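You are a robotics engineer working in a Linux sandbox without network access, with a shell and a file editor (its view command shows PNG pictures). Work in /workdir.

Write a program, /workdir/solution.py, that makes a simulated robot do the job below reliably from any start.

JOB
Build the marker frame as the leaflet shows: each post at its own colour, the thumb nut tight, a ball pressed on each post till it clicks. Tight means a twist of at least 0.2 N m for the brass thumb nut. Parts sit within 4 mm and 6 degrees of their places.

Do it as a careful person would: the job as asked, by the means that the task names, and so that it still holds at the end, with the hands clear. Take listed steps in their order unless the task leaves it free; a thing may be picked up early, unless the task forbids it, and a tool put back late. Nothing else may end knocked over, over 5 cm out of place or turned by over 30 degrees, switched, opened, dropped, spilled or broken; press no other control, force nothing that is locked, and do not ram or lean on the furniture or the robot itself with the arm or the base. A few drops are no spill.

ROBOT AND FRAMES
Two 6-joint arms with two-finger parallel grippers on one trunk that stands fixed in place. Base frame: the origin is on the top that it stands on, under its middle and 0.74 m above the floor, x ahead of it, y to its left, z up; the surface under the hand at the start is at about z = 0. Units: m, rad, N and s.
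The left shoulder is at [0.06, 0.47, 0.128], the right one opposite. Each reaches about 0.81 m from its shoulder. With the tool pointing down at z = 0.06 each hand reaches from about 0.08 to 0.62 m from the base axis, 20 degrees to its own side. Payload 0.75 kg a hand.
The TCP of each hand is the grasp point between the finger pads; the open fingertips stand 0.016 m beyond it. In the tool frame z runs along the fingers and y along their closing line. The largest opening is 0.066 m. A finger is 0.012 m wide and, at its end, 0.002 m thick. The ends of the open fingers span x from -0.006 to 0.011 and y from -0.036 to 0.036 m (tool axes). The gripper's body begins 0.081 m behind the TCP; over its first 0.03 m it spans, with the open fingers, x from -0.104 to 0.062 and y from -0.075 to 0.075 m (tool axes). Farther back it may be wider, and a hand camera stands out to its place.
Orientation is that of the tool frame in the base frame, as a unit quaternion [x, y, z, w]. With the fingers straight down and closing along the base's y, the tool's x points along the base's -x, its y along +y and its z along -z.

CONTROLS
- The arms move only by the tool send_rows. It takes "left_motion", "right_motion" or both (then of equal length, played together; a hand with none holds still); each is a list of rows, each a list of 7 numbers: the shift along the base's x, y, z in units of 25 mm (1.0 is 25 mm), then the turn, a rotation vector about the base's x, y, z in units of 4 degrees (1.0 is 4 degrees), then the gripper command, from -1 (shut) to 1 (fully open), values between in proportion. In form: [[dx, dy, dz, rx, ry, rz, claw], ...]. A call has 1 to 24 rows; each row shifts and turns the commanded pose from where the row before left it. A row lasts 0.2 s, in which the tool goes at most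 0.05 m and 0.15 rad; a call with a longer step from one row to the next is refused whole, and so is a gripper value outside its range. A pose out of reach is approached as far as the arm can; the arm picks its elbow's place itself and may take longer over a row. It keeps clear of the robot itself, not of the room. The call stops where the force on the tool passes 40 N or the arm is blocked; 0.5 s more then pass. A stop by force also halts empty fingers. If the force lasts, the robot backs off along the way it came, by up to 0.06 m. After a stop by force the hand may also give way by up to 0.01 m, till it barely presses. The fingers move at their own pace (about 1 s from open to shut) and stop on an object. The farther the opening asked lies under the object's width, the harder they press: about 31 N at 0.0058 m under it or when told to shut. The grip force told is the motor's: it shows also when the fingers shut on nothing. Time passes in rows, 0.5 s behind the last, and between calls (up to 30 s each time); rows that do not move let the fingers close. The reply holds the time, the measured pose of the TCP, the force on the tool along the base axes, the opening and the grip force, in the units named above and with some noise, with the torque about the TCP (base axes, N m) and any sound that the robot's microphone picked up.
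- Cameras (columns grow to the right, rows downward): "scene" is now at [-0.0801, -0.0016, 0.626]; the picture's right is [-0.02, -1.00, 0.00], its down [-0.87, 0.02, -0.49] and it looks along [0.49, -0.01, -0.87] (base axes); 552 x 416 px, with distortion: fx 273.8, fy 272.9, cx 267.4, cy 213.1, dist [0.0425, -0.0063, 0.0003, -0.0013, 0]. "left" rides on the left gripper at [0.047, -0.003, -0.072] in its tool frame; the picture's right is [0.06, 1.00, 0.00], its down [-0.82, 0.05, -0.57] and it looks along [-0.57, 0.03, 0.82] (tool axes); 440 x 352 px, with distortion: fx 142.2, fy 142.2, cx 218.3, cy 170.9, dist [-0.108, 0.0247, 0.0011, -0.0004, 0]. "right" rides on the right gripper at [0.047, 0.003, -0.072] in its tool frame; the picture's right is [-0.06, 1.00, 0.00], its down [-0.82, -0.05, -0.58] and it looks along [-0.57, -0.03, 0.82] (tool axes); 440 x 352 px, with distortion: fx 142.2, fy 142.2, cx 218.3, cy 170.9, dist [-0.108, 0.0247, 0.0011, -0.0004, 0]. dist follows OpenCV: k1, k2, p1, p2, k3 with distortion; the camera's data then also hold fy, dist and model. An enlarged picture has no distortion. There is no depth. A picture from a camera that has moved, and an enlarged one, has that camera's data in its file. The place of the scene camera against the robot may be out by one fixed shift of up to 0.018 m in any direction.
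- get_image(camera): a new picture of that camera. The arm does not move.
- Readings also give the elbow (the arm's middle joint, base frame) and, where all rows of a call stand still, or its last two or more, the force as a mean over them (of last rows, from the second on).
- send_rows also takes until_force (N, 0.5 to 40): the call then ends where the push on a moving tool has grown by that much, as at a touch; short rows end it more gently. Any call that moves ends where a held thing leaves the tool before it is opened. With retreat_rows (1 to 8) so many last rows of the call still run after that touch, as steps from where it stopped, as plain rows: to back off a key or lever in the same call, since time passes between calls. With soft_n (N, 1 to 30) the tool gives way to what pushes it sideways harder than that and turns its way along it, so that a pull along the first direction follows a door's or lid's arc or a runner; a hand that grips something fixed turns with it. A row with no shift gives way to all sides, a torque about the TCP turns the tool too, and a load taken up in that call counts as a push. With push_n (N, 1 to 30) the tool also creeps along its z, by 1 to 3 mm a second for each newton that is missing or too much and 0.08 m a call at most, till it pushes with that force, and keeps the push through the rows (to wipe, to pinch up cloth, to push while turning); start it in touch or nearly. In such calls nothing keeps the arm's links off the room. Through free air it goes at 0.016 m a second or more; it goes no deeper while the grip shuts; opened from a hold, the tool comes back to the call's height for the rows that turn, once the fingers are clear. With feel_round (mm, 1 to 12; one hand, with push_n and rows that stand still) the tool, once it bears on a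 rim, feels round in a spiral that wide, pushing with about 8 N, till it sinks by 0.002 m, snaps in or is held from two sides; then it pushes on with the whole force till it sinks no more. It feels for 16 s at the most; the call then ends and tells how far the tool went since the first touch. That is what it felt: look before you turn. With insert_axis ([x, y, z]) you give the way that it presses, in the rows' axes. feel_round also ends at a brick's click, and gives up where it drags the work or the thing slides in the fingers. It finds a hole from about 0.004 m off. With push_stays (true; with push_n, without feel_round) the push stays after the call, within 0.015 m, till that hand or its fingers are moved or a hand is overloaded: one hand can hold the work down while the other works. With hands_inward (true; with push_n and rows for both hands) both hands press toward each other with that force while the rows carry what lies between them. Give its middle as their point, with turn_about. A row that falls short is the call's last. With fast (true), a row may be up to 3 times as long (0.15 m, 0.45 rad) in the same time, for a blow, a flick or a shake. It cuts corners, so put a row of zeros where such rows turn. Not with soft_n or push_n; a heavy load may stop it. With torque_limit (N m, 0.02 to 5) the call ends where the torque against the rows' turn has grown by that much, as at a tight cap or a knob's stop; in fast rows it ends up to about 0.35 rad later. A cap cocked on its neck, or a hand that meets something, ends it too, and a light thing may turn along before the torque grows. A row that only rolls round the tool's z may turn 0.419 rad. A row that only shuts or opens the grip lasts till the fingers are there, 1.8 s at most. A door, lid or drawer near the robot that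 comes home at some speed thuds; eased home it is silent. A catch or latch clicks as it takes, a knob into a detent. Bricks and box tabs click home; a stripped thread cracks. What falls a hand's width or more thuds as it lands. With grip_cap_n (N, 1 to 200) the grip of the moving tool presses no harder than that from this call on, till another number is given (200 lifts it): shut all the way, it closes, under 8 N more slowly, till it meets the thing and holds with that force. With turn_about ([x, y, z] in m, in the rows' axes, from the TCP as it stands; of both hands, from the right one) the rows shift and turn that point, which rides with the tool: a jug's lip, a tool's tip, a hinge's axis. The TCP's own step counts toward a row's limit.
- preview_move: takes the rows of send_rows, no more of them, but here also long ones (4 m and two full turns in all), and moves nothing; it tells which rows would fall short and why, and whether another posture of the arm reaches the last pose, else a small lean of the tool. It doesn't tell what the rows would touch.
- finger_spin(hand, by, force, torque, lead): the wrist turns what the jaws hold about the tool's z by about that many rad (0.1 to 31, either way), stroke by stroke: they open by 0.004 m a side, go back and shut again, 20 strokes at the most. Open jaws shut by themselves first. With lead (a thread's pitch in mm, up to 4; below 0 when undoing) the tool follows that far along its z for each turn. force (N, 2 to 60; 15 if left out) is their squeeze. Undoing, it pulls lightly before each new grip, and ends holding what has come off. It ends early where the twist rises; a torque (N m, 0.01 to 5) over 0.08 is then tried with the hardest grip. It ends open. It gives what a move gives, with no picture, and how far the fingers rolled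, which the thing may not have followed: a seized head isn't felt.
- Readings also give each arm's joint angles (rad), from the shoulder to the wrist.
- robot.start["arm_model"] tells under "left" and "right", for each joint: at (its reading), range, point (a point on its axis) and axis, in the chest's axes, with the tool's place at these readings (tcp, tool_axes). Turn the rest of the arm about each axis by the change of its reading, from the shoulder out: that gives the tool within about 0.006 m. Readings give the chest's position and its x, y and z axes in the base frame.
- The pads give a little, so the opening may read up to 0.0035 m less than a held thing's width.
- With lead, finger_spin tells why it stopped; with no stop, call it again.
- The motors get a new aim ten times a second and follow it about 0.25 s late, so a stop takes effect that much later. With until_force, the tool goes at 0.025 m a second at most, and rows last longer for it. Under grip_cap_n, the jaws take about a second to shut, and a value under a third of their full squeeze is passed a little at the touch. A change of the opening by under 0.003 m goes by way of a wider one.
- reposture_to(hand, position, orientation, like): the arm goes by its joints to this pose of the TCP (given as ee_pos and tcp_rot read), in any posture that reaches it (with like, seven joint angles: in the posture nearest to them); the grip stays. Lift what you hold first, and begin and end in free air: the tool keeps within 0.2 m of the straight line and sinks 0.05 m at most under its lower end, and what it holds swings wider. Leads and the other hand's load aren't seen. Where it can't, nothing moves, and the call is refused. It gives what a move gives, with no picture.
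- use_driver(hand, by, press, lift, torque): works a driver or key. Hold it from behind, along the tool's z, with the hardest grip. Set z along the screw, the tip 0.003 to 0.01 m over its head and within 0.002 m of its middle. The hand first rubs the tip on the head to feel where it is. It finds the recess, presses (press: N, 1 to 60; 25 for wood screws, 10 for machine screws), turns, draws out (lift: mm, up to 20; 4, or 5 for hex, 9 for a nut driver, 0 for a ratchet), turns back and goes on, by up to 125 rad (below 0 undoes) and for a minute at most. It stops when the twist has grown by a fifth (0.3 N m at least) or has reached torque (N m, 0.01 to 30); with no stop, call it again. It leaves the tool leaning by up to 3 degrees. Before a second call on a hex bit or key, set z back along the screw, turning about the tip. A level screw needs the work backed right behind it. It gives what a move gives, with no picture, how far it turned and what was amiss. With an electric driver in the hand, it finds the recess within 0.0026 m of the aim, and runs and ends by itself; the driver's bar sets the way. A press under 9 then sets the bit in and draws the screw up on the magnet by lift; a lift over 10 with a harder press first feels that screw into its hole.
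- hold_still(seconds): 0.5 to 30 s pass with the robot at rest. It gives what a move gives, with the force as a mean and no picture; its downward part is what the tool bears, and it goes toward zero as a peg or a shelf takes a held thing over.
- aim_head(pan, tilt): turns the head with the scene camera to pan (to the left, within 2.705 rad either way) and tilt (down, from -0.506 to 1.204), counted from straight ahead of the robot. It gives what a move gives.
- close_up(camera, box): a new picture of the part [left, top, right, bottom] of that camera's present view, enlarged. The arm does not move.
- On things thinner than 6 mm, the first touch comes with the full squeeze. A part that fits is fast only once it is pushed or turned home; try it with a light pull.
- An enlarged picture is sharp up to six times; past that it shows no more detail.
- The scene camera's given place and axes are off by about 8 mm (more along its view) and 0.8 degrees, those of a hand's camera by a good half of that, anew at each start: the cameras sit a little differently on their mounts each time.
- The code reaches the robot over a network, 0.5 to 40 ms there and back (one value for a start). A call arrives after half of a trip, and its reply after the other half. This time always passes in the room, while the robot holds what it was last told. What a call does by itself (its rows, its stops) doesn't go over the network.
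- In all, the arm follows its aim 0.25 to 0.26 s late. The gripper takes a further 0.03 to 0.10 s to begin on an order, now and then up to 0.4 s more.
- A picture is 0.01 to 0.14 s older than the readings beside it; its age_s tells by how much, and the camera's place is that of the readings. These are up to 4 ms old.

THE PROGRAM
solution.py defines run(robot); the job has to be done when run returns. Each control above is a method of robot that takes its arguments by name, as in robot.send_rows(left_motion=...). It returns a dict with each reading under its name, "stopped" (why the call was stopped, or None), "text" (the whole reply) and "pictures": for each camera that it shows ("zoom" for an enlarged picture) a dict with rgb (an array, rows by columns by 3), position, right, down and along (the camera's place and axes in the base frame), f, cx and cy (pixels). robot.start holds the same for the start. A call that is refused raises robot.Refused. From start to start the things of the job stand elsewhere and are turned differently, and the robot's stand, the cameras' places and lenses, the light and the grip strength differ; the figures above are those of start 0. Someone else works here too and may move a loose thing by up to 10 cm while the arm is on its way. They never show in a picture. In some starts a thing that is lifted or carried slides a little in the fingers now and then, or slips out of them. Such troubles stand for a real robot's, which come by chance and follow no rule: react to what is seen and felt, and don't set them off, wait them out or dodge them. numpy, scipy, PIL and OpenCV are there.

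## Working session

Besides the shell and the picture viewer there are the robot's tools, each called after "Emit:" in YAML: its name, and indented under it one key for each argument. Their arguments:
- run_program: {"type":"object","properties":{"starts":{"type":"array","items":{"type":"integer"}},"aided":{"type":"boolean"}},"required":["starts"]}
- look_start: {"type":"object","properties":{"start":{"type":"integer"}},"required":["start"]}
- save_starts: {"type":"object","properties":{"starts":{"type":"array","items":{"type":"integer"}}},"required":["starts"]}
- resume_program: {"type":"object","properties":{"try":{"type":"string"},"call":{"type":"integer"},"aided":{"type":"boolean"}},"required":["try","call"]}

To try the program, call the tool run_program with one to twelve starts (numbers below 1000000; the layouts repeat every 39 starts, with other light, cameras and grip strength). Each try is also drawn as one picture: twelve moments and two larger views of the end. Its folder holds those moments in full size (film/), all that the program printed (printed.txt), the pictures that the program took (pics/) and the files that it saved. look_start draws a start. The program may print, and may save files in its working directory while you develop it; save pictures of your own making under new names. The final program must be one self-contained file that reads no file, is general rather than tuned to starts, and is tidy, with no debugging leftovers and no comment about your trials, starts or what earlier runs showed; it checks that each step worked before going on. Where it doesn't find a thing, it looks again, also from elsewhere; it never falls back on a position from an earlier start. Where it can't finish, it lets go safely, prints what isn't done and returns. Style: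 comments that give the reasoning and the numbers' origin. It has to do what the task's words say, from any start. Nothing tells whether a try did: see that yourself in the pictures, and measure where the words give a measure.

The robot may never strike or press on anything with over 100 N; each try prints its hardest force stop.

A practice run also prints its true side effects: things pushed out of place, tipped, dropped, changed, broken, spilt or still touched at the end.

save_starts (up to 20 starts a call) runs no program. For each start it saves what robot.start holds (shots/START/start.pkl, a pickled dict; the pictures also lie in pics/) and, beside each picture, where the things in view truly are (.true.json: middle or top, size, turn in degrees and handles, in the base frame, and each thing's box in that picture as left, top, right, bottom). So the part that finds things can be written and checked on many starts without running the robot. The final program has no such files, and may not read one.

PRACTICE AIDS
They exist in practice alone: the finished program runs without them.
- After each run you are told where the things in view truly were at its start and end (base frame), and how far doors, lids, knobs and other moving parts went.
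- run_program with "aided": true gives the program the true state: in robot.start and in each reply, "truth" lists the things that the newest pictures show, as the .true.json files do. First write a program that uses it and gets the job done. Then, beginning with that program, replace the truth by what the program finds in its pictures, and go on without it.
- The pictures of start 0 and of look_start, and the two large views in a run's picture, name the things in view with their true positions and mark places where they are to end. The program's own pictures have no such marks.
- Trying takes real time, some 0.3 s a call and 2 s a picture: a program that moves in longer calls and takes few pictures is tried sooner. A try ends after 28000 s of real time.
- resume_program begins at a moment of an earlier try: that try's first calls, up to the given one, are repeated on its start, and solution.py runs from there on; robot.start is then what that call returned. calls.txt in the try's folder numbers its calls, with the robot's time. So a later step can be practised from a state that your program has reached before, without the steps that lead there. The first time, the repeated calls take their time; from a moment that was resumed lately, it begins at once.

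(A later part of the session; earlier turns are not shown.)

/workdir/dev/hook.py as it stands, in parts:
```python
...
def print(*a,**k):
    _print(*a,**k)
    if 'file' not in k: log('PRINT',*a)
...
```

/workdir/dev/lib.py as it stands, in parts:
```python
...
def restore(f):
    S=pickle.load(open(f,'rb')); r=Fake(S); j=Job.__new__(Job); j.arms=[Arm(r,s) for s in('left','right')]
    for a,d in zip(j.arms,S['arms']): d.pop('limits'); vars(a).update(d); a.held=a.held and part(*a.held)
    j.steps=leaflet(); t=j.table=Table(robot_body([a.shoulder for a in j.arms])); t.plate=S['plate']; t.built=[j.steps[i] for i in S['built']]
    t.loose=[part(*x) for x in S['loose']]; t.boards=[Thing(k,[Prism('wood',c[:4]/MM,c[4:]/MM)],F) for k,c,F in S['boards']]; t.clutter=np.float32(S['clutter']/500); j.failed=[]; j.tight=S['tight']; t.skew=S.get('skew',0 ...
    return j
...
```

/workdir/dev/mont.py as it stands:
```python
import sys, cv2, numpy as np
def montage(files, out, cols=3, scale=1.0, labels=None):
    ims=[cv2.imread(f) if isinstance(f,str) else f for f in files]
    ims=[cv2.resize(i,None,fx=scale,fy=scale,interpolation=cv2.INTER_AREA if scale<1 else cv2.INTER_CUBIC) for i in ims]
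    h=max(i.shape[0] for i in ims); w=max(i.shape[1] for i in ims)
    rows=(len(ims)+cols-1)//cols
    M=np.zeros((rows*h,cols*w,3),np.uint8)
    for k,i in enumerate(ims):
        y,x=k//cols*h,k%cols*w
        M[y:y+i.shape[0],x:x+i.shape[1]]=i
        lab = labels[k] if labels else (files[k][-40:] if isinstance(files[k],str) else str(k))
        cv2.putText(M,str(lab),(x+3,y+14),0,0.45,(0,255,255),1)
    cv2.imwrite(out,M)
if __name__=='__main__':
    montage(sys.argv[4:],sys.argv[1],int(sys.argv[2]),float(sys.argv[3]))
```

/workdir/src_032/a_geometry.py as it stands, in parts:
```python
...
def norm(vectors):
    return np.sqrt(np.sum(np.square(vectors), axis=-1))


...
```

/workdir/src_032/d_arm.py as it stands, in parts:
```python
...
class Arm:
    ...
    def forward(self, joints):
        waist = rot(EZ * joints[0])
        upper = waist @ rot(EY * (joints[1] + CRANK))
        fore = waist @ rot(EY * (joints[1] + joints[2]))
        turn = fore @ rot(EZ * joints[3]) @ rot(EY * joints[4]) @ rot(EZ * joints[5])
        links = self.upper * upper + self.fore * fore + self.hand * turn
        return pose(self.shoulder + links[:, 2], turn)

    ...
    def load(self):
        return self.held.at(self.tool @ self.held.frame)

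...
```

Emit:
run_program:
  starts: [31,34,35,36,37,38,20,25,27,28]

```text
start 31: the program ran to its end; ended at 1486 s after 1453 calls; force stops 1, the hardest at 47 N; side effects: none; picture: runs/033_start31/film.png
truly, at the start (base frame, m): marker plate middle [0.178, 0.014, 0.055], turned -6.0 degrees; bubble level middle [0.176, 0.348, 0.009], turned 30.0 degrees; cross bar middle [0.408, -0.281, 0.015], turned -101.0 degrees; medium blue post middle [0.127, 0.225, 0.04], turned -86.0 degrees; short yellow post middle [0.124, 0.27, 0.03], turned -86.0 degrees; long red post middle [0.221, 0.187, 0.05], turned -86.0 degrees; medium blue post middle [0.217, 0.232, 0.04], turned -86.0 degrees; short yellow post middle [0.131, 0.18, 0.03], turned -86.0 degrees; long red post middle [0.214, 0.277, 0.05], turned -86.0 degrees; brass thumb nut middle [0.16, -0.385, 0.007], turned 103.0 degrees; marker ball middle [0.195, -0.103, 0.015], turned 12.0 degrees; marker ball middle [0.124, -0.191, 0.015], turned -13.0 degrees; marker ball middle [0.161, -0.333, 0.015], turned 66.0 degrees; marker ball middle [0.309, -0.011, 0.015], turned 180.0 degrees; marker ball middle [0.27, -0.2, 0.025], turned -90.0 degrees; marker ball middle [0.272, -0.292, 0.025], turned -6.0 degrees
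truly, at the end (base frame, m): marker plate middle [0.178, 0.014, 0.055], turned -6.0 degrees; bubble level middle [0.24, 0.007, 0.023], turned -175.0 degrees; cross bar middle [0.196, 0.012, 0.099], turned -6.0 degrees; medium blue post middle [0.184, 0.061, 0.05], turned -107.0 degrees; short yellow post middle [0.12, 0.02, 0.122], turned -92.0 degrees; long red post middle [0.109, 0.07, 0.06], turned -74.0 degrees; medium blue post middle [0.099, -0.026, 0.05], turned -76.0 degrees; short yellow post middle [0.248, -0.042, 0.04], turned -95.0 degrees; long red post middle [0.273, 0.003, 0.142], turned -92.0 degrees; brass thumb nut middle [0.178, 0.014, 0.103], turned -173.0 degrees; marker ball middle [0.253, -0.08, 0.013], turned -120.0 degrees; marker ball middle [0.099, -0.026, 0.094], turned -65.0 degrees; marker ball middle [0.273, 0.003, 0.196], turned 85.0 degrees; marker ball middle [0.109, 0.07, 0.114], turned 158.0 degrees; marker ball middle [0.184, 0.061, 0.094], turned -21.0 degrees; marker ball middle [0.248, -0.042, 0.074], turned 63.0 degrees
Setback: the fingers have lost the level
Setback: the yellow is not where it was seen
Setback: the fingers have lost the ball
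Setback: the nut does not sit right
Setback: the nut does not sit right
Setback: the fingers have lost the ball
Setback: a move of the right arm was refused: row 1 steps farther than a row can; nothing moved
Setback: no ball lies so that a hand can bring it to its place
Setback: no ball lies so that a hand can bring it to its place
Setback: no ball lies so that a hand can bring it to its place
Setback: the left arm was stopped: stopped in row 13 (left hand): the force on the tool passed its limit at 47 N (the readings are from after the stop); the commanded pose is now the measured one
Setback: no ball lies so that a hand can bring it to its place
Setback: no ball lies so that a hand can bring it to its place
Setback: no ball lies so that a hand can bring it to its place
Setback: no ball lies so that a hand can bring it to its place
Setback: no ball lies so that a hand can bring it to its place
Not done: ball on the yellow post at (-58, 0) mm on the bar

start 34: the program ran to its end; ended at 1106 s after 915 calls; force stops 0; side effects: none; picture: runs/033_start34/film.png
truly, at the start (base frame, m): marker plate middle [0.227, 0.017, 0.055], turned -5.0 degrees; bubble level middle [0.157, 0.222, 0.009], turned 162.0 degrees; cross bar middle [0.417, -0.096, 0.015], turned 81.0 degrees; medium blue post middle [0.255, 0.251, 0.04], turned -73.0 degrees; short yellow post middle [0.242, 0.294, 0.03], turned -73.0 degrees; long red post middle [0.354, 0.234, 0.05], turned -73.0 degrees; medium blue post middle [0.341, 0.277, 0.04], turned -73.0 degrees; short yellow post middle [0.268, 0.208, 0.03], turned -73.0 degrees; long red post middle [0.328, 0.32, 0.05], turned -73.0 degrees; brass thumb nut middle [0.27, -0.29, 0.017], turned 138.0 degrees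; marker ball middle [0.16, -0.135, 0.015], turned -163.0 degrees; marker ball middle [0.111, -0.198, 0.015], turned 175.0 degrees; marker ball middle [0.052, -0.197, 0.015], turned -117.0 degrees; marker ball middle [0.3, -0.099, 0.025], turned -8.0 degrees; marker ball middle [0.28, -0.172, 0.025], turned -92.0 degrees; marker ball middle [0.278, -0.222, 0.025], turned -92.0 degrees
truly, at the end (base frame, m): marker plate middle [0.227, 0.017, 0.055], turned -5.0 degrees; bubble level middle [0.289, 0.012, 0.023], turned -9.0 degrees; cross bar middle [0.352, -0.048, 0.018], turned 48.0 degrees; medium blue post middle [0.148, -0.025, 0.05], turned -79.0 degrees; short yellow post middle [0.242, 0.295, 0.03], turned -73.0 degrees; long red post middle [0.354, 0.234, 0.05], turned -73.0 degrees; medium blue post middle [0.231, 0.064, 0.05], turned -108.0 degrees; short yellow post middle [0.298, -0.038, 0.04], turned -63.0 degrees; long red post middle [0.157, 0.071, 0.06], turned -111.0 degrees; brass thumb nut middle [0.269, -0.292, 0.017], turned 138.0 degrees; marker ball middle [0.16, -0.135, 0.015], turned -163.0 degrees; marker ball middle [0.069, -0.382, 0.012], turned -85.0 degrees; marker ball middle [0.148, -0.025, 0.094], turned 177.0 degrees; marker ball middle [0.157, 0.071, 0.114], turned 44.0 degrees; marker ball middle [0.231, 0.064, 0.094], turned -53.0 degrees; marker ball middle [0.298, -0.038, 0.074], turned -51.0 degrees
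Setback: the ball is not where it was seen
Setback: the fingers have lost the ball
Setback: the fingers have lost the bar
Setback: the right arm was stopped: row 3 (row 3: the arm is stretched; short by 0.018 m and 0.0 rad)
Setback: no bar lies so that a hand can bring it to its place
Setback: no bar lies so that a hand can bring it to its place
Setback: no bar lies so that a hand can bring it to its place
Setback: no bar lies so that a hand can bring it to its place
Setback: no bar lies so that a hand can bring it to its place
Setback: no bar lies so that a hand can bring it to its place
Not done: cross bar; thumb nut; red post at (96, 0) mm on the bar; yellow post at (-58, 0) mm on the bar; ball on the red post at (96, 0) mm on the bar; ball on the yellow post at (-58, 0) mm on the bar; tightening the nut

start 35: the program ran to its end; ended at 2740 s after 1679 calls; force stops 0; side effects: none; picture: runs/033_start35/film.png
truly, at the start (base frame, m): marker plate middle [0.212, 0.07, 0.055], turned -122.0 degrees; bubble level middle [0.38, 0.273, 0.009], turned 114.0 degrees; cross bar middle [0.429, -0.114, 0.015], turned 115.0 degrees; medium blue post middle [0.208, 0.332, 0.04], turned -89.0 degrees; short yellow post middle [0.207, 0.377, 0.03], turned -89.0 degrees; long red post middle [0.298, 0.288, 0.05], turned -89.0 degrees; medium blue post middle [0.298, 0.333, 0.04], turned -89.0 degrees; short yellow post middle [0.208, 0.287, 0.03], turned -89.0 degrees; long red post middle [0.297, 0.378, 0.05], turned -89.0 degrees; brass thumb nut middle [0.246, -0.346, 0.007], turned 162.0 degrees; marker ball middle [0.12, -0.109, 0.015], turned -170.0 degrees; marker ball middle [0.142, -0.205, 0.015], turned -46.0 degrees; marker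 ball middle [0.22, -0.2, 0.025], turned -90.0 degrees; marker ball middle [0.286, -0.078, 0.025], turned -21.0 degrees; marker ball middle [0.27, -0.15, 0.025], turned -90.0 degrees; marker ball middle [0.27, -0.2, 0.025], turned -90.0 degrees
truly, at the end (base frame, m): marker plate middle [0.212, 0.07, 0.055], turned -122.0 degrees; bubble level middle [0.18, 0.017, 0.023], turned -133.0 degrees; cross bar middle [0.22, 0.025, 0.026], turned -117.0 degrees; medium blue post middle [0.211, 0.158, 0.05], turned -76.0 degrees; short yellow post middle [0.206, 0.377, 0.03], turned -89.0 degrees; long red post middle [0.293, 0.108, 0.06], turned -115.0 degrees; medium blue post middle [0.253, 0.044, 0.05], turned -44.0 degrees; short yellow post middle [0.132, 0.031, 0.04], turned -106.0 degrees; long red post middle [0.296, 0.379, 0.05], turned -89.0 degrees; brass thumb nut middle [0.246, -0.346, 0.007], turned 162.0 degrees; marker ball middle [0.253, 0.044, 0.094], turned -139.0 degrees; marker ball middle [0.142, -0.205, 0.015], turned -46.0 degrees; marker ball middle [0.218, -0.202, 0.025], turned -90.0 degrees; marker ball middle [0.293, 0.108, 0.114], turned -52.0 degrees; marker ball middle [0.132, 0.031, 0.074], turned -62.0 degrees; marker ball middle [0.211, 0.158, 0.094], turned 163.0 degrees
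Setback: the fingers have lost the bar
Setback: no bar lies so that a hand can bring it to its place
Setback: no bar lies so that a hand can bring it to its place
Setback: no bar is to be found
Setback: no bar lies so that a hand can bring it to its place
Setback: no bar is to be found
Setback: no bar lies so that a hand can bring it to its place
Setback: no bar lies so that a hand can bring it to its place
Not done: cross bar; thumb nut; red post at (96, 0) mm on the bar; yellow post at (-58, 0) mm on the bar; ball on the red post at (96, 0) mm on the bar; ball on the yellow post at (-58, 0) mm on the bar; tightening the nut

start 36: the program ran to its end; ended at 2018 s after 1567 calls; force stops 0; side effects: none; picture: runs/033_start36/film.png
truly, at the start (base frame, m): marker plate middle [0.26, 0.04, 0.055], turned -102.0 degrees; bubble level middle [0.142, 0.065, 0.009], turned 83.0 degrees; cross bar middle [0.4, 0.106, 0.015], turned 93.0 degrees; medium blue post middle [0.186, 0.285, 0.04], turned -72.0 degrees; short yellow post middle [0.172, 0.327, 0.03], turned -72.0 degrees; long red post middle [0.285, 0.27, 0.05], turned -72.0 degrees; medium blue post middle [0.271, 0.312, 0.04], turned -72.0 degrees; short yellow post middle [0.199, 0.242, 0.03], turned -72.0 degrees; long red post middle [0.257, 0.355, 0.05], turned -72.0 degrees; brass thumb nut middle [0.279, -0.381, 0.007], turned 6.0 degrees; marker ball middle [0.104, -0.164, 0.015], turned 154.0 degrees; marker ball middle [0.28, -0.179, 0.025], turned -117.0 degrees; marker ball middle [0.16, -0.3, 0.015], turned 35.0 degrees; marker ball middle [0.338, -0.127, 0.025], turned -104.0 degrees; marker ball middle [0.324, -0.202, 0.025], turned -117.0 degrees; marker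 ball middle [0.31, -0.272, 0.025], turned -149.0 degrees
truly, at the end (base frame, m): marker plate middle [0.257, 0.04, 0.055], turned -104.0 degrees; bubble level middle [0.242, -0.02, 0.023], turned 69.0 degrees; cross bar middle [0.252, 0.022, 0.099], turned -104.0 degrees; medium blue post middle [0.228, 0.124, 0.05], turned -50.0 degrees; short yellow post middle [0.27, 0.096, 0.122], turned 153.0 degrees; long red post middle [0.321, 0.102, 0.06], turned -55.0 degrees; medium blue post middle [0.303, 0.029, 0.05], turned -58.0 degrees; short yellow post middle [0.192, -0.021, 0.04], turned -86.0 degrees; long red post middle [0.234, -0.053, 0.142], turned 166.0 degrees; brass thumb nut middle [0.257, 0.04, 0.103], turned -162.0 degrees; marker ball middle [0.321, 0.102, 0.114], turned -161.0 degrees; marker ball middle [0.303, 0.029, 0.094], turned -101.0 degrees; marker ball middle [0.234, -0.053, 0.196], turned -83.0 degrees; marker ball middle [0.27, 0.096, 0.156], turned -58.0 degrees; marker ball middle [0.192, -0.021, 0.074], turned -69.0 degrees; marker ball middle [0.228, 0.124, 0.094], turned -59.0 degrees
Setback: the yellow is not where it was seen
Setback: the fingers have lost the blue
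Setback: the fingers have lost the ball
Setback: the right arm was stopped: row 6 (row 6: the arm is stretched; short by 0.009 m and 0.0 rad)
Setback: the ball is not where it was seen
Setback: the nut does not sit right
Setback: the nut does not sit right
Setback: no ball lies so that a hand can bring it to its place
Setback: no ball lies so that a hand can bring it to its place
Setback: no ball lies so that a hand can bring it to its place
Setback: the ball is not where it was seen
Setback: the ball is not where it was seen
Setback: no ball lies so that a hand can bring it to its place
The marker frame is built.

start 37: the program ran to its end; ended at 1829 s after 1483 calls; force stops 0; side effects: none; picture: runs/033_start37/film.png
truly, at the start (base frame, m): marker plate middle [0.337, 0.096, 0.055], turned 158.0 degrees; bubble level middle [0.168, 0.227, 0.009], turned -2.0 degrees; cross bar middle [0.426, -0.286, 0.021], turned 134.0 degrees; medium blue post middle [0.3, 0.327, 0.04], turned -74.0 degrees; short yellow post middle [0.288, 0.37, 0.03], turned -74.0 degrees; long red post middle [0.399, 0.308, 0.05], turned -74.0 degrees; medium blue post middle [0.387, 0.351, 0.04], turned -74.0 degrees; short yellow post middle [0.312, 0.284, 0.03], turned -74.0 degrees; long red post middle [0.375, 0.394, 0.05], turned -74.0 degrees; brass thumb nut middle [0.107, -0.216, 0.007], turned -96.0 degrees; marker ball middle [0.142, -0.09, 0.015], turned -67.0 degrees; marker ball middle [0.236, -0.195, 0.025], turned -81.0 degrees; marker ball middle [0.073, -0.096, 0.015], turned -80.0 degrees; marker ball middle [0.151, -0.016, 0.015], turned 141.0 degrees; marker ball middle [0.285, -0.187, 0.025], turned -81.0 degrees; marker ball middle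 [0.293, -0.236, 0.025], turned -81.0 degrees
truly, at the end (base frame, m): marker plate middle [0.337, 0.096, 0.055], turned 158.0 degrees; bubble level middle [0.279, 0.12, 0.023], turned -25.0 degrees; cross bar middle [0.32, 0.104, 0.099], turned 157.0 degrees; medium blue post middle [0.319, 0.052, 0.05], turned -156.0 degrees; short yellow post middle [0.39, 0.074, 0.122], turned -66.0 degrees; long red post middle [0.249, 0.133, 0.142], turned 171.0 degrees; medium blue post middle [0.424, 0.113, 0.05], turned -81.0 degrees; short yellow post middle [0.286, 0.169, 0.04], turned -110.0 degrees; long red post middle [0.388, 0.024, 0.06], turned -116.0 degrees; brass thumb nut middle [0.337, 0.096, 0.103], turned 70.0 degrees; marker ball middle [0.388, 0.024, 0.114], turned -67.0 degrees; marker ball middle [0.286, 0.169, 0.074], turned 62.0 degrees; marker ball middle [0.319, 0.052, 0.094], turned -58.0 degrees; marker ball middle [0.424, 0.113, 0.094], turned -39.0 degrees; marker ball middle [0.249, 0.133, 0.196], turned 62.0 degrees; marker ball middle [0.39, 0.074, 0.156], turned 166.0 degrees
Setback: the fingers have lost the red
Setback: the fingers have lost the ball
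Setback: the bar is not where it was seen
Setback: the fingers have lost the red
Setback: the red does not go in
Setback: the plate is not where it was seen
Setback: the plate is not where it was seen
The marker frame is built.

start 38: the program ran to its end; ended at 1683 s after 1400 calls; force stops 0; side effects: none; picture: runs/033_start38/film.png
truly, at the start (base frame, m): marker plate middle [0.258, 0.028, 0.055], turned -86.0 degrees; bubble level middle [0.398, 0.029, 0.009], turned 174.0 degrees; cross bar middle [0.42, -0.31, 0.02], turned -73.0 degrees; medium blue post middle [0.16, 0.271, 0.04], turned -63.0 degrees; short yellow post middle [0.14, 0.312, 0.03], turned -63.0 degrees; long red post middle [0.261, 0.271, 0.05], turned -63.0 degrees; medium blue post middle [0.241, 0.312, 0.04], turned -63.0 degrees; short yellow post middle [0.18, 0.231, 0.03], turned -63.0 degrees; long red post middle [0.221, 0.352, 0.05], turned -63.0 degrees; brass thumb nut middle [0.299, -0.35, 0.017], turned 105.0 degrees; marker ball middle [0.142, -0.118, 0.015], turned -15.0 degrees; marker ball middle [0.06, -0.098, 0.015], turned -71.0 degrees; marker ball middle [0.116, -0.186, 0.015], turned 128.0 degrees; marker ball middle [0.236, -0.115, 0.015], turned -132.0 degrees; marker ball middle [0.304, -0.23, 0.025], turned -95.0 degrees; marker ball middle [0.299, -0.28, 0.025], turned -95.0 degrees
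truly, at the end (base frame, m): marker plate middle [0.255, 0.021, 0.055], turned -87.0 degrees; bubble level middle [0.258, -0.041, 0.023], turned -169.0 degrees; cross bar middle [0.256, 0.003, 0.099], turned -87.0 degrees; medium blue post middle [0.203, 0.094, 0.05], turned -79.0 degrees; short yellow post middle [0.139, 0.313, 0.03], turned -63.0 degrees; long red post middle [0.299, 0.098, 0.06], turned -73.0 degrees; medium blue post middle [0.303, 0.024, 0.05], turned -14.0 degrees; short yellow post middle [0.211, -0.056, 0.04], turned -77.0 degrees; long red post middle [0.307, 0.048, 0.019], turned -113.0 degrees; brass thumb nut middle [0.255, 0.021, 0.103], turned -73.0 degrees; marker ball middle [0.299, 0.098, 0.114], turned 3.0 degrees; marker ball middle [0.303, 0.024, 0.094], turned -84.0 degrees; marker ball middle [0.203, 0.094, 0.094], turned 10.0 degrees; marker ball middle [0.248, -0.099, 0.011], turned -105.0 degrees; marker ball middle [0.211, -0.056, 0.074], turned -107.0 degrees; marker ball middle [0.243, 0.148, 0.012], turned 34.0 degrees
Setback: the fingers have lost the ball
Setback: the fingers have lost the ball
Setback: the bar does not sit right
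Setback: the fingers have lost the red
Setback: no red lies so that a hand can bring it to its place
Setback: no red lies so that a hand can bring it to its place
Setback: no red lies so that a hand can bring it to its place
Setback: no red lies so that a hand can bring it to its place
Setback: no red lies so that a hand can bring it to its place
Setback: no red lies so that a hand can bring it to its place
Setback: no red lies so that a hand can bring it to its place
Not done: red post at (96, 0) mm on the bar; yellow post at (-58, 0) mm on the bar; ball on the red post at (96, 0) mm on the bar; ball on the yellow post at (-58, 0) mm on the bar

start 20: the program ran to its end; ended at 1342 s after 1287 calls; force stops 0; side effects: none; picture: runs/033_start20/film.png
truly, at the start (base frame, m): marker plate middle [0.233, 0.049, 0.055], turned 16.0 degrees; bubble level middle [0.394, 0.323, 0.009], turned 66.0 degrees; cross bar middle [0.394, -0.014, 0.015], turned -87.0 degrees; medium blue post middle [0.133, 0.269, 0.04], turned -67.0 degrees; short yellow post middle [0.115, 0.311, 0.03], turned -67.0 degrees; long red post middle [0.233, 0.264, 0.05], turned -67.0 degrees; medium blue post middle [0.215, 0.305, 0.04], turned -67.0 degrees; short yellow post middle [0.15, 0.228, 0.03], turned -67.0 degrees; long red post middle [0.197, 0.346, 0.05], turned -67.0 degrees; brass thumb nut middle [0.069, -0.177, 0.007], turned -105.0 degrees; marker ball middle [0.224, -0.16, 0.025], turned -97.0 degrees; marker ball middle [0.143, -0.127, 0.015], turned 101.0 degrees; marker ball middle [0.162, -0.283, 0.015], turned -6.0 degrees; marker ball middle [0.262, -0.079, 0.015], turned 21.0 degrees; marker ball middle [0.267, -0.216, 0.025], turned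 -97.0 degrees; marker ball middle [0.293, -0.267, 0.025], turned -11.0 degrees
truly, at the end (base frame, m): marker plate middle [0.233, 0.049, 0.055], turned 16.0 degrees; bubble level middle [0.293, 0.065, 0.023], turned -54.0 degrees; cross bar middle [0.251, 0.054, 0.099], turned 17.0 degrees; medium blue post middle [0.174, -0.018, 0.05], turned -83.0 degrees; short yellow post middle [0.178, 0.032, 0.122], turned 54.0 degrees; long red post middle [0.148, 0.074, 0.06], turned -95.0 degrees; medium blue post middle [0.22, 0.095, 0.05], turned -96.0 degrees; short yellow post middle [0.318, 0.023, 0.04], turned -51.0 degrees; long red post middle [0.324, 0.077, 0.142], turned 146.0 degrees; brass thumb nut middle [0.233, 0.049, 0.103], turned 41.0 degrees; marker ball middle [0.318, 0.023, 0.074], turned -68.0 degrees; marker ball middle [0.22, 0.095, 0.094], turned 101.0 degrees; marker ball middle [0.178, 0.032, 0.156], turned -110.0 degrees; marker ball middle [0.148, 0.074, 0.114], turned -8.0 degrees; marker ball middle [0.174, -0.018, 0.094], turned -111.0 degrees; marker ball middle [0.324, 0.077, 0.196], turned -113.0 degrees
Setback: the fingers have lost the level
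Setback: the ball is not where it was seen
Setback: the fingers have lost the bar
Setback: the fingers have lost the nut
Setback: no ball lies so that a hand can bring it to its place
The marker frame is built.

start 25: the program ran to its end; ended at 1838 s after 1606 calls; force stops 1, the hardest at 42 N; side effects: none; picture: runs/033_start25/film.png
truly, at the start (base frame, m): marker plate middle [0.347, 0.043, 0.055], turned 17.0 degrees; bubble level middle [0.122, 0.118, 0.009], turned -161.0 degrees; cross bar middle [0.41, -0.252, 0.015], turned -92.0 degrees; medium blue post middle [0.144, 0.266, 0.04], turned -80.0 degrees; short yellow post middle [0.136, 0.31, 0.03], turned -80.0 degrees; long red post middle [0.24, 0.237, 0.05], turned -80.0 degrees; medium blue post middle [0.233, 0.281, 0.04], turned -80.0 degrees; short yellow post middle [0.152, 0.222, 0.03], turned -80.0 degrees; long red post middle [0.225, 0.326, 0.05], turned -80.0 degrees; brass thumb nut middle [0.241, -0.354, 0.017], turned -96.0 degrees; marker ball middle [0.183, -0.014, 0.015], turned 58.0 degrees; marker ball middle [0.246, -0.22, 0.025], turned -100.0 degrees; marker ball middle [0.202, -0.288, 0.015], turned -127.0 degrees; marker ball middle [0.217, -0.081, 0.015], turned 168.0 degrees; marker ball middle [0.295, -0.229, 0.025], turned -100.0 degrees; marker ball middle [0.286, -0.278, 0.025], turned -100.0 degrees
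truly, at the end (base frame, m): marker plate middle [0.347, 0.045, 0.055], turned 18.0 degrees; cross bar middle [0.365, 0.05, 0.099], turned 19.0 degrees; medium blue post middle [0.332, 0.09, 0.05], turned -79.0 degrees; short yellow post middle [0.135, 0.311, 0.03], turned -80.0 degrees; long red post middle [0.261, 0.067, 0.06], turned -76.0 degrees; medium blue post middle [0.291, -0.025, 0.05], turned 103.0 degrees; long red post middle [0.063, 0.248, 0.005], turned 0.0 degrees; brass thumb nut middle [0.347, 0.045, 0.103], turned 44.0 degrees; marker ball middle [0.183, -0.014, 0.015], turned 58.0 degrees; marker ball middle [0.332, 0.09, 0.094], turned -172.0 degrees; marker ball middle [0.202, -0.288, 0.015], turned -127.0 degrees; marker ball middle [0.261, 0.067, 0.114], turned -153.0 degrees; marker ball middle [0.433, 0.022, 0.074], turned -22.0 degrees; marker ball middle [0.291, -0.025, 0.094], turned -171.0 degrees; flat sieve middle [0.28, -0.57, 0.02], turned -90.0 degrees; sieve rest middle [0.28, -0.558, 0.007], turned -90.0 degrees
Setback: the fingers have lost the blue
Setback: the yellow does not sit right
Setback: the fingers have lost the ball
Setback: the fingers have lost the red
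Setback: a move of the left arm was refused: row 1 steps farther than a row can; nothing moved
Setback: the red does not go in
Setback: the red does not go in
Setback: the red does not go in
Setback: the red does not go in
Setback: the red lies otherwise than it seemed from afar
Setback: the fingers shut to 16 mm, which is no red
Not done: red post at (96, 0) mm on the bar; yellow post at (-58, 0) mm on the bar; ball on the red post at (96, 0) mm on the bar; ball on the yellow post at (-58, 0) mm on the bar

start 27: the program ran to its end; ended at 1374 s after 1166 calls; force stops 1, the hardest at 40 N; side effects: none; picture: runs/033_start27/film.png
truly, at the start (base frame, m): marker plate middle [0.322, 0.014, 0.055], turned 98.0 degrees; bubble level middle [0.368, 0.214, 0.009], turned -10.0 degrees; cross bar middle [0.359, -0.305, 0.025], turned -115.0 degrees; medium blue post middle [0.189, 0.274, 0.04], turned -97.0 degrees; short yellow post middle [0.194, 0.319, 0.03], turned -97.0 degrees; long red post middle [0.273, 0.219, 0.05], turned -97.0 degrees; medium blue post middle [0.278, 0.264, 0.04], turned -97.0 degrees; short yellow post middle [0.184, 0.23, 0.03], turned -97.0 degrees; long red post middle [0.283, 0.309, 0.05], turned -97.0 degrees; brass thumb nut middle [0.249, -0.424, 0.007], turned -175.0 degrees; marker ball middle [0.151, -0.044, 0.015], turned -100.0 degrees; marker ball middle [0.145, -0.197, 0.015], turned 161.0 degrees; marker ball middle [0.226, -0.3, 0.025], turned -140.0 degrees; marker ball middle [0.277, -0.15, 0.025], turned -87.0 degrees; marker ball middle [0.28, -0.2, 0.025], turned -87.0 degrees; marker ball middle [0.282, -0.25, 0.025], turned -87.0 degrees
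truly, at the end (base frame, m): marker plate middle [0.322, 0.014, 0.055], turned 98.0 degrees; bubble level middle [0.313, 0.076, 0.023], turned -54.0 degrees; cross bar middle [0.319, 0.033, 0.099], turned 98.0 degrees; medium blue post middle [0.38, -0.053, 0.05], turned 135.0 degrees; short yellow post middle [0.358, 0.095, 0.04], turned -73.0 degrees; long red post middle [0.285, -0.067, 0.06], turned -74.0 degrees; medium blue post middle [0.274, 0.007, 0.05], turned -12.0 degrees; short yellow post middle [0.33, -0.043, 0.122], turned -169.0 degrees; long red post middle [0.309, 0.108, 0.142], turned -122.0 degrees; brass thumb nut middle [0.322, 0.014, 0.103], turned -27.0 degrees; marker ball middle [0.285, -0.067, 0.114], turned -60.0 degrees; marker ball middle [0.33, -0.043, 0.156], turned -159.0 degrees; marker ball middle [0.308, 0.108, 0.196], turned -26.0 degrees; marker ball middle [0.38, -0.053, 0.094], turned -79.0 degrees; marker ball middle [0.274, 0.007, 0.094], turned -107.0 degrees; marker ball middle [0.358, 0.095, 0.074], turned 145.0 degrees
Setback: the fingers have lost the level
Setback: the fingers have lost the yellow
Setback: the left arm was stopped: stopped in row 3 (left hand): the force on the tool passed its limit at 40 N (the readings are from after the stop); the commanded pose is now the measured one
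Setback: the fingers have lost the nut
Setback: the ball lies otherwise than it seemed from afar
The marker frame is built.

start 28: the program ran to its end; ended at 2105 s after 1472 calls; force stops 0; side effects: mf ball3 on the floor; picture: runs/033_start28/film.png
truly, at the start (base frame, m): marker plate middle [0.245, 0.011, 0.055], turned 12.0 degrees; bubble level middle [0.425, -0.079, 0.009], turned -30.0 degrees; cross bar middle [0.419, -0.252, 0.021], turned 139.0 degrees; medium blue post middle [0.11, 0.242, 0.04], turned -67.0 degrees; short yellow post middle [0.092, 0.283, 0.03], turned -67.0 degrees; long red post middle [0.21, 0.235, 0.05], turned -67.0 degrees; medium blue post middle [0.193, 0.276, 0.04], turned -67.0 degrees; short yellow post middle [0.127, 0.2, 0.03], turned -67.0 degrees; long red post middle [0.175, 0.318, 0.05], turned -67.0 degrees; brass thumb nut middle [0.063, -0.329, 0.007], turned 31.0 degrees; marker ball middle [0.089, -0.046, 0.015], turned 160.0 degrees; marker ball middle [0.233, -0.188, 0.025], turned -94.0 degrees; marker ball middle [0.121, -0.218, 0.015], turned -119.0 degrees; marker ball middle [0.287, -0.142, 0.025], turned -94.0 degrees; marker ball middle [0.283, -0.192, 0.025], turned -94.0 degrees; marker ball middle [0.279, -0.242, 0.025], turned -94.0 degrees
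truly, at the end (base frame, m): marker plate middle [0.245, 0.011, 0.055], turned 12.0 degrees; bubble level middle [0.306, 0.024, 0.023], turned 116.0 degrees; cross bar middle [0.263, 0.015, 0.099], turned 12.0 degrees; medium blue post middle [0.182, -0.052, 0.05], turned -70.0 degrees; short yellow post middle [0.188, -0.001, 0.122], turned 65.0 degrees; long red post middle [0.162, 0.043, 0.06], turned -86.0 degrees; medium blue post middle [0.236, 0.058, 0.05], turned -87.0 degrees; short yellow post middle [0.329, -0.021, 0.04], turned -71.0 degrees; long red post middle [0.338, 0.03, 0.142], turned 48.0 degrees; brass thumb nut middle [0.245, 0.011, 0.103], turned 146.0 degrees; marker ball middle [0.162, 0.043, 0.114], turned 126.0 degrees; marker ball middle [0.236, 0.058, 0.094], turned -54.0 degrees; marker ball middle [0.338, 0.03, 0.196], turned 102.0 degrees; marker ball middle [-0.272, -0.367, -0.729], turned 41.0 degrees; marker ball middle [0.329, -0.021, 0.074], turned -113.0 degrees; marker ball middle [0.182, -0.052, 0.094], turned -36.0 degrees
Setback: the right arm was stopped: row 7 (row 7: the arm is stretched; short by 0.007 m and 0.105 rad)
Setback: the fingers have lost the ball
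Setback: the fingers have lost the bar
Setback: a move of the right arm was refused: row 1 steps farther than a row can; nothing moved
Setback: the fingers have lost the ball
Setback: no ball lies so that a hand can bring it to its place
Setback: no ball lies so that a hand can bring it to its place
Setback: the ball is not where it was seen
Setback: the ball is not where it was seen
Setback: no ball lies so that a hand can bring it to its place
Setback: no ball lies so that a hand can bring it to its place
Setback: no ball lies so that a hand can bring it to its place
Not done: ball on the yellow post at (-58, 0) mm on the bar
```

```bash
cd /workdir/runs; for s in 31 34 35 36 37 38 20 25 27 28; do echo "== $s"; grep -E 'FAULT|PRINT Setback: (the (right|left)|a move)' 033_start$s/log.txt | cut -c1-110; done; ls 033_*/stop*
```

```text
== 31
 112 #118  FAULTS {0: 'drop', 13: 'drop', 6: 'drop', 10: 'alarm', 3: 'search'}
 139 #135  FAULT drop level[253  95 156] t1
 370 #363  FAULT search ['yellow[124 268   4] t0', 'yellow[130 178   4] t0']
 619 #582  FAULT drop ball[ 192 -107   76] t0
 947 #894  FAULT alarm True
 978 #921  FAULT alarm True
1275 #1201  FAULT drop ball[ 154 -334  120] t1
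1282 #1204  PRINT Setback: a move of the right arm was refused: row 1 steps farther than a row can; nothing mo
1452 #1369  PRINT Setback: the left arm was stopped: stopped in row 13 (left hand): the force on the tool pass
== 34
 102 #105  FAULTS {8: 'drop', 9: 'drop', 11: 'drop', 14: 'alarm', 5: 'search'}
 394 #380  FAULT search ['ball[  58 -199   17] t0', 'ball[ 117 -200   17] t0', 'ball[ 284 -226   27] t1', 'bal
 678 #602  FAULT drop ball[ 118 -199  130] t1
 786 #701  FAULT drop bar[331 -46 159] t2
 793 #705  PRINT Setback: the right arm was stopped: row 3 (row 3: the arm is stretched; short by 0.018 m and 
== 35
 101 #100  FAULTS {11: 'drop', 9: 'drop', 1: 'drop', 5: 'alarm', 0: 'search'}
 101 #100  FAULT search ['level[380 273   0] t1']
 244 #199  FAULT drop red[299 287  29] t1
 737 #638  FAULT drop bar[227  67 160] t4
== 36
  98 #93  FAULTS {5: 'drop', 11: 'drop', 4: 'drop', 10: 'alarm', 3: 'search'}
 271 #247  FAULT search ['yellow[173 326   4] t0', 'yellow[200 239   4] t0']
 406 #351  FAULT drop blue[214 203 136] t1
 501 #432  FAULT drop ball[346   4 157] t21
 508 #436  PRINT Setback: the right arm was stopped: row 6 (row 6: the arm is stretched; short by 0.009 m and 
1040 #846  FAULT alarm True
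1070 #868  FAULT alarm True
1249 #1011  FAULT drop red[250 -42 144] t3
== 37
 100 #89  FAULTS {11: 'drop', 1: 'drop', 5: 'drop', 12: 'alarm', 10: 'search'}
 184 #154  FAULT drop red[435 154 141] t1
 458 #399  FAULT drop ball[202 -18 162] t0
 863 #722  FAULT search ['nut[ 103 -215    0] t1']
1290 #1028  FAULT drop red[390 280 150] t0
1673 #1365  FAULT alarm True
== 38
 101 #115  FAULTS {11: 'drop', 6: 'drop', 8: 'drop', 9: 'alarm', 10: 'search'}
 461 #460  FAULT drop ball[ 234 -113  129] t1
 618 #601  FAULT drop ball[231  68 146] t3
 746 #720  FAULT alarm True
 757 #725  FAULT alarm True
 818 #792  FAULT search ['nut[ 299 -347   10] t2']
1227 #1074  FAULT drop red[272  91 155] t17
== 20
 106 #124  FAULTS {9: 'drop', 10: 'drop', 0: 'drop', 7: 'alarm', 14: 'search'}
 133 #140  FAULT drop level[321  88 126] t1
 710 #704  FAULT drop bar[372  10 154] t3
 779 #769  FAULT alarm True
 832 #814  FAULT drop nut[  73 -182   58] t3
1251 #1202  FAULT search ['ball[ 167 -285   17] t0']
== 25
  98 #96  FAULTS {2: 'drop', 11: 'drop', 7: 'drop', 3: 'alarm', 14: 'search'}
 240 #217  FAULT drop blue[304 158 142] t1
 356 #322  FAULT alarm True
 365 #327  FAULT alarm True
 666 #582  FAULT drop ball[ 396 -159  153] t11
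1141 #972  FAULT drop red[222 326  43] t0
1149 #975  PRINT Setback: a move of the left arm was refused: row 1 steps farther than a row can; nothing move
== 27
 101 #105  FAULTS {0: 'drop', 10: 'drop', 3: 'drop', 2: 'alarm', 5: 'search'}
 126 #121  FAULT drop level[361 221 110] t2
 295 #268  FAULT alarm True
 336 #300  FAULT drop yellow[174 234  42] t0
 473 #420  FAULT search ['ball[ 228 -297   27] t1', 'ball[ 284 -246   27] t1', 'ball[ 277 -146   27] t1', 'bal
 504 #430  PRINT Setback: the left arm was stopped: stopped in row 3 (left hand): the force on the tool passed
 837 #718  FAULT drop nut[ 255 -421  131] t3
== 28
  99 #95  FAULTS {14: 'drop', 9: 'drop', 5: 'drop', 0: 'alarm', 2: 'search'}
 131 #111  PRINT Setback: the right arm was stopped: row 7 (row 7: the arm is stretched; short by 0.007 m and 
 167 #145  FAULT alarm True
 242 #212  FAULT search ['blue[203 274   4] t0', 'blue[120 242   4] t0']
 498 #412  FAULT drop ball[ 285 -115  161] t1
 757 #624  FAULT drop bar[ 429 -180  152] t7
 765 #627  PRINT Setback: a move of the right arm was refused: row 1 steps farther than a row can; nothing mov
1578 #1194  FAULT drop ball[  65 -118  223] t62
033_start27/stop0430.pkl
033_start28/stop0111.pkl
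033_start31/stop1369.pkl
033_start34/stop0705.pkl
033_start36/stop0436.pkl
```

```bash
cd /workdir/dev; cat > k10.py <<'EOF'
from lib import *
import re
for f in sorted(glob.glob('/workdir/runs/%s_*/stop*.pkl'%sys.argv[1])):
    side,aim,path,joints,text=pickle.load(open(f,'rb')); j=restore(sorted(glob.glob(f[:-12]+'s[0-9]*.pkl'))[0]); a=j.arms[side=='right']
    k=np.argmin(norm(path-joints)); print(f[14:],side,len(path),'row',k+1,re.findall(r'row \d+[^\n]{0,70}',text)[:1])
    print('  at',joints,a.forward(joints)[:3,3]*1000,'first',path[0],'aim',aim)
    for q in path[max(k-1,0):k+3]: print('    ',q,a.forward(q)[:3,3]*1000)
    print('   end',path[-1],a.forward(path[-1])[:3,3]*1000)
EOF
python3 k10.py 033
```

```text
033_start27/stop0430.pkl left 27 row 24 ['row 3 (left hand): the force on the tool passed its limit at 40 N (the read']
  at [ 1.1  -0.48  2.44 -0.22  1.42 -1.55] [166.4 582.1 119.8] first [ 1.08 -0.35  1.85 -0.02  1.6  -0.02] aim [ 1.09 -0.36  1.86 -0.02  1.59 -0.01]
     [ 1.12 -0.52  2.35 -0.24  1.53 -1.57] [167.51 585.26 150.93]
     [ 1.12 -0.5   2.41 -0.24  1.45 -1.55] [167.43 585.53 130.96]
     [ 1.12 -0.47  2.46 -0.24  1.37 -1.53] [167.32 585.81 110.96]
     [ 1.12 -0.43  2.5  -0.24  1.29 -1.51] [167.17 586.11  90.94]
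   end [ 1.12 -0.38  2.55 -0.25  1.2  -1.49] [166.96 586.43  70.89]
033_start28/stop0111.pkl right 33 row 31 ['row 7 (row 7: the arm is stretched; short by 0.007 m and 0.105 rad)']
  at [ 1.08  0.99  0.21  0.01  1.99 -2.02] [317.6  21.4 151.7] first [ 0.83  0.72  1.04 -0.02  1.4   0.07] aim [ 0.83  0.72  1.07 -0.02  1.36  0.07]
     [ 1.1   0.79  0.59 -0.02  1.75 -2.02] [315.1   18.24 149.69]
     [ 1.11  0.8   0.59 -0.02  1.76 -2.11] [309.94  21.58 149.65]
     [ 1.12  0.8   0.58 -0.02  1.76 -2.19] [304.74  24.87 149.61]
     [ 1.12  0.8   0.58 -0.02  1.76 -2.19] [304.74  24.87 149.61]
   end [ 1.12  0.8   0.58 -0.02  1.76 -2.19] [304.74  24.87 149.61]
033_start31/stop1369.pkl left 39 row 35 ['row 13 (left hand): the force on the tool passed its limit at 47 N (the read']
  at [ 1.34 -0.33  2.29 -0.23  1.66  2.5 ] [139.1 603.5 145.5] first [ 1.07 -0.33  1.85  0.07  1.64  0.03] aim [ 1.07 -0.34  1.86  0.07  1.63  0.03]
     [ 1.34 -0.36  2.27 -0.23  1.7   2.49] [136.68 601.57 156.51]
     [ 1.34 -0.33  2.32 -0.22  1.63  2.51] [136.45 601.26 137.1 ]
     [ 1.34 -0.3   2.36 -0.22  1.55  2.53] [136.29 600.93 117.69]
     [ 1.34 -0.26  2.4  -0.22  1.48  2.55] [136.21 600.58  98.3 ]
   end [ 1.34 -0.16  2.47 -0.23  1.32  2.6 ] [136.27 599.83  59.54]
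033_start34/stop0705.pkl right 42 row 4 ['row 3 (row 3: the arm is stretched; short by 0.018 m and 0.0 rad)']
  at [ 1.22  0.84  0.22 -0.09  2.12  1.23] [253.    9.6 230. ] first [ 1.21  0.66  0.67 -0.04  1.83  1.26] aim [ 1.2   0.61  0.85 -0.    1.68  1.26]
     [ 1.21  0.63  0.62 -0.05  1.92  1.25] [245.4   -1.12 231.18]
     [ 1.21  0.62  0.57 -0.05  1.98  1.25] [242.92  -7.58 247.78]
     [ 1.21  0.55  0.67 -0.04  1.95  1.15] [237.88 -19.89 257.17]
     [ 1.21  0.47  0.77 -0.04  1.92  1.06] [232.35 -33.45 265.23]
   end [-1.08 -0.35  1.86 -0.01  1.63 -0.02] [ 176.72 -692.19  248.77]
033_start36/stop0436.pkl right 46 row 6 ['row 6 (row 6: the arm is stretched; short by 0.009 m and 0.0 rad)']
  at [ 1.14  0.8   0.35 -0.02  1.52 -0.01] [322.5  92.2 238.8] first [ 1.14  0.65  0.89 -0.    1.08  0.01] aim [1.13 0.62 1.04 0.02 0.92 0.01]
     [ 1.14  0.65  0.67  0.    1.31 -0.  ] [318.6   91.   234.29]
     [ 1.14  0.67  0.57  0.01  1.38 -0.01] [317.36  88.71 251.4 ]
     [ 1.14  0.6   0.66  0.01  1.4  -0.01] [309.07  72.24 258.52]
     [ 1.14  0.53  0.75  0.01  1.41 -0.01] [300.25  54.67 264.8 ]
   end [-1.11 -0.36  1.87  0.05  1.62 -0.04] [ 180.06 -690.78  249.62]
```

```bash
cd /workdir/runs; grep -A6 'FAULT search' 033_start27/log.txt | cut -c1-200; grep -B5 'passed its limit' 033_start31/log.txt | cut -c1-200;  grep -B4 -A3 'passed its limit' 033_start25/log.txt | cut -c1-200; grep -h ' found [a-z]*\[' 033_*/log.txt | cut -c1-170 | head -50
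```

```text
 473 #420  FAULT search ['ball[ 228 -297   27] t1', 'ball[ 284 -246   27] t1', 'ball[ 277 -146   27] t1', 'ball[ 281 -196   27] t1', 'ball[ 147 -196   12] t72', 'ball[149 -42  17] t0', 'ball[ 441 -610
 484 #425  found ball[174 560  18] t0 ball[160 574  18] t0 ball[136 570  17] t0 o068
 493 #428  PLAN ball on the red post at (-75, 48) mm on the plate left cost 18.7 ball[160 574  18] t0 lean -12 via ball[102   0  18] t0
 504 #430  {} F [2.7, -0.6, -2.5] T [0.34, 0.0, -0.06] w 0.0389 ['stopped in row 3 (left hand): the force on the tool passed its limit at 40 N (the readings are from after the stop); the commanded pos
 504 #430  PRINT Setback: the left arm was stopped: stopped in row 3 (left hand): the force on the tool passed its limit at 40 N (the readings are from after the stop); the commanded pose is now the m
 510 #442  survey plate[319  19   0] t0 tray[ 284 -224    0] t0 rack[225 254   0] t0 bar[ 371 -283    8] t1 red[276 314   4] t1 nut[ 253 -421    0] t1 yellow[204 234  22] t90 ball[ 228 -297   27] t1 b
 510 #442  o069
1418 #1346  PRINT Setback: no ball lies so that a hand can bring it to its place
1418 #1361  survey plate[177  12   0] t0 tray[ 269 -232    0] t0 rack[173 208   0] t0 ball[249 -82  12] t125
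1418 #1361  o215
1433 #1365  found ball[178 556  17] t0 ball[154 564  12] t100 ball[145 597  12] t72 o216
1441 #1367  PLAN ball on the yellow post at (-58, 0) mm on the bar left cost 15.6 ball[145 597  12] t72 lean 103 via ball[ 378 -100   12] t72
1452 #1369  {} F [-1.2, -1.2, 5.0] T [0.76, 0.05, 0.0] w 0.0384 ['stopped in row 13 (left hand): the force on the tool passed its limit at 47 N (the readings are from after the stop); the commanded po
1452 #1369  PRINT Setback: the left arm was stopped: stopped in row 13 (left hand): the force on the tool passed its limit at 47 N (the readings are from after the stop); the commanded pose is now the
1808 #1591  PLAN red post at (96, 0) mm on the bar left cost 18.4 red[ 64 203   3] t91 lean -79 
1822 #1596  take red[ 64 202   3] t94 sup 0.98 n 92 [ 0.  -0.5  0.2 -3.8 -0.   0.1] o310
1824 #1599  take red[ 65 202   4] t93 sup 0.85 n 170 [ 0.1 -0.3  0.1  1.4  0.   0.1] o311
1824 #1599  same sup 0.90 n 94
1826 #1601  {} F [-3.7, 4.0, 8.3] T [0.01, -0.04, 0.02] w 0.0159 ['stopped in row 1 (left hand): the force on the tool passed its limit at 42 N (the readings are from after the stop); the commanded po
1826 #1601  PRINT Setback: the fingers shut to 16 mm, which is no red
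1838 #1605  PRINT Not done: red post at (96, 0) mm on the bar; yellow post at (-58, 0) mm on the bar; ball on the red post at (96, 0) mm on the bar; ball on the yellow post at (-58, 0) mm on the bar
1271 #1215  found nut[396 609  13] t88 yellow[344 624   5] t90 nut[464 630  13] t89 nut[465 628  13] t91 ball[378 603  12] t72 o191
1189 #1007  found red[306 349   5] t90 o173
 484 #425  found ball[174 560  18] t0 ball[160 574  18] t0 ball[136 570  17] t0 o068
 288 #232  found blue[201 281   4] t1 o037
 875 #682  found ball[230  69  26] t100 o108
 882 #687  found ball[518 239  12] t125 ball[306  77  25] t125 o109
 898 #695  found ball[164  16  25] t100 o111
 906 #701  found ball[190 -23  25] t72 ball[176 -27  25] t72 o112
 974 #732  found bar[ 429 -178    4] t4 o117
1695 #1259  found ball[229  69  25] t125 o226
1810 #1320  found ball[341  13  25] t100 ball[306  77  25] t99 o236
1950 #1381  found ball[206  66  31] t0 ball[219  48  30] t1 o246
2090 #1452  found ball[346  12  25] t100 o257
 381 #367  found ball[175 556  18] t0 ball[162 574  17] t0 o049
 397 #380  found yellow[125 273  23] t90 o052
1346 #1259  found ball[271   6  31] t0 ball[251  66  25] t125 o203
1433 #1365  found ball[178 556  17] t0 ball[154 564  12] t100 ball[145 597  12] t72 o216
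1474 #1420  found ball[179 555  18] t0 ball[160 580  12] t100 o220
 441 #401  found ball[518 305  12] t72 o061
 905 #764  found ball[322  29  30] t0 ball[186 -17  25] t72 o107
 917 #772  found ball[153  46  26] t72 ball[150  19  31] t0 ball[264  73  31] t0 o109
 936 #783  found bar[348 -66  -6] t31 ball[154   0  25] t72 o111
1062 #871  found yellow[ 309 -132   15] t89 ball[324 -87  12] t72 o123
1069 #875  found ball[260  70  26] t100 ball[153  43  25] t72 o124
1081 #881  found ball[-62 212  18] t0 ball[150   7  25] t72 o125
1087 #885  found bar[349 -65  -6] t32 ball[186 -36  25] t72 o126
 152 #122  found level[383 271   0] t1 o016
 832 #695  found yellow[268  85  13] t0 ball[190 144  25] t100 o103
 842 #700  found ball[233  29  30] t1 o104
 858 #708  found ball[260  22  30] t0 ball[242  -5  25] t72 o105
 865 #712  found ball[139  69  25] t72 o106
 876 #717  found yellow[283 119  18] t90 o107
 881 #721  found ball[156   7  31] t0 o108
 911 #734  found ball[ 294 -659   17] t0 o110
 982 #766  found red[145 -48   5] t90 o116
1020 #788  found bar[238  38   1] t7 o120
1118 #842  found yellow[286  56  18] t90 ball[191 144  25] t100 o128
1130 #848  found ball[233  30  25] t100 o129
1151 #859  found ball[138  73  31] t1 o131
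1168 #869  found ball[155   9  30] t0 o133
1196 #880  found ball[ 294 -658   17] t0 o135
1307 #935  found bar[238  38   1] t9 ball[175 -43  18] t0 o145
1406 #991  found yellow[266  85  13] t0 ball[191 145  25] t100 o153
1417 #996  found ball[233  29  30] t1 o154
1432 #1004  found ball[256  20  26] t72 ball[245  -2  30] t0 o155
1439 #1008  found ball[138  72  31] t1 o156
1450 #1014  found nut[255  97  26] t87 o157
1457 #1019  found ball[156   7  31] t0 o158
1486 #1032  found ball[ 348 -718   13] t150 ball[ 294 -657   17] t0 ball[ 327 -431   12] t126 o160
1554 #1062  found ball[ 390 -417   13] t150 o165
```

```bash
cd /workdir/runs; python3 ../dev/mont.py /tmp/m.png 3 0.8 033_start27/o068*.jpg 033_start20/o191*.jpg 033_start25/o173*.jpg 033_start28/o112*.jpg 033_start31/o052*.jpg 033_start35/o104*.jpg
```

```text
(no output)
```

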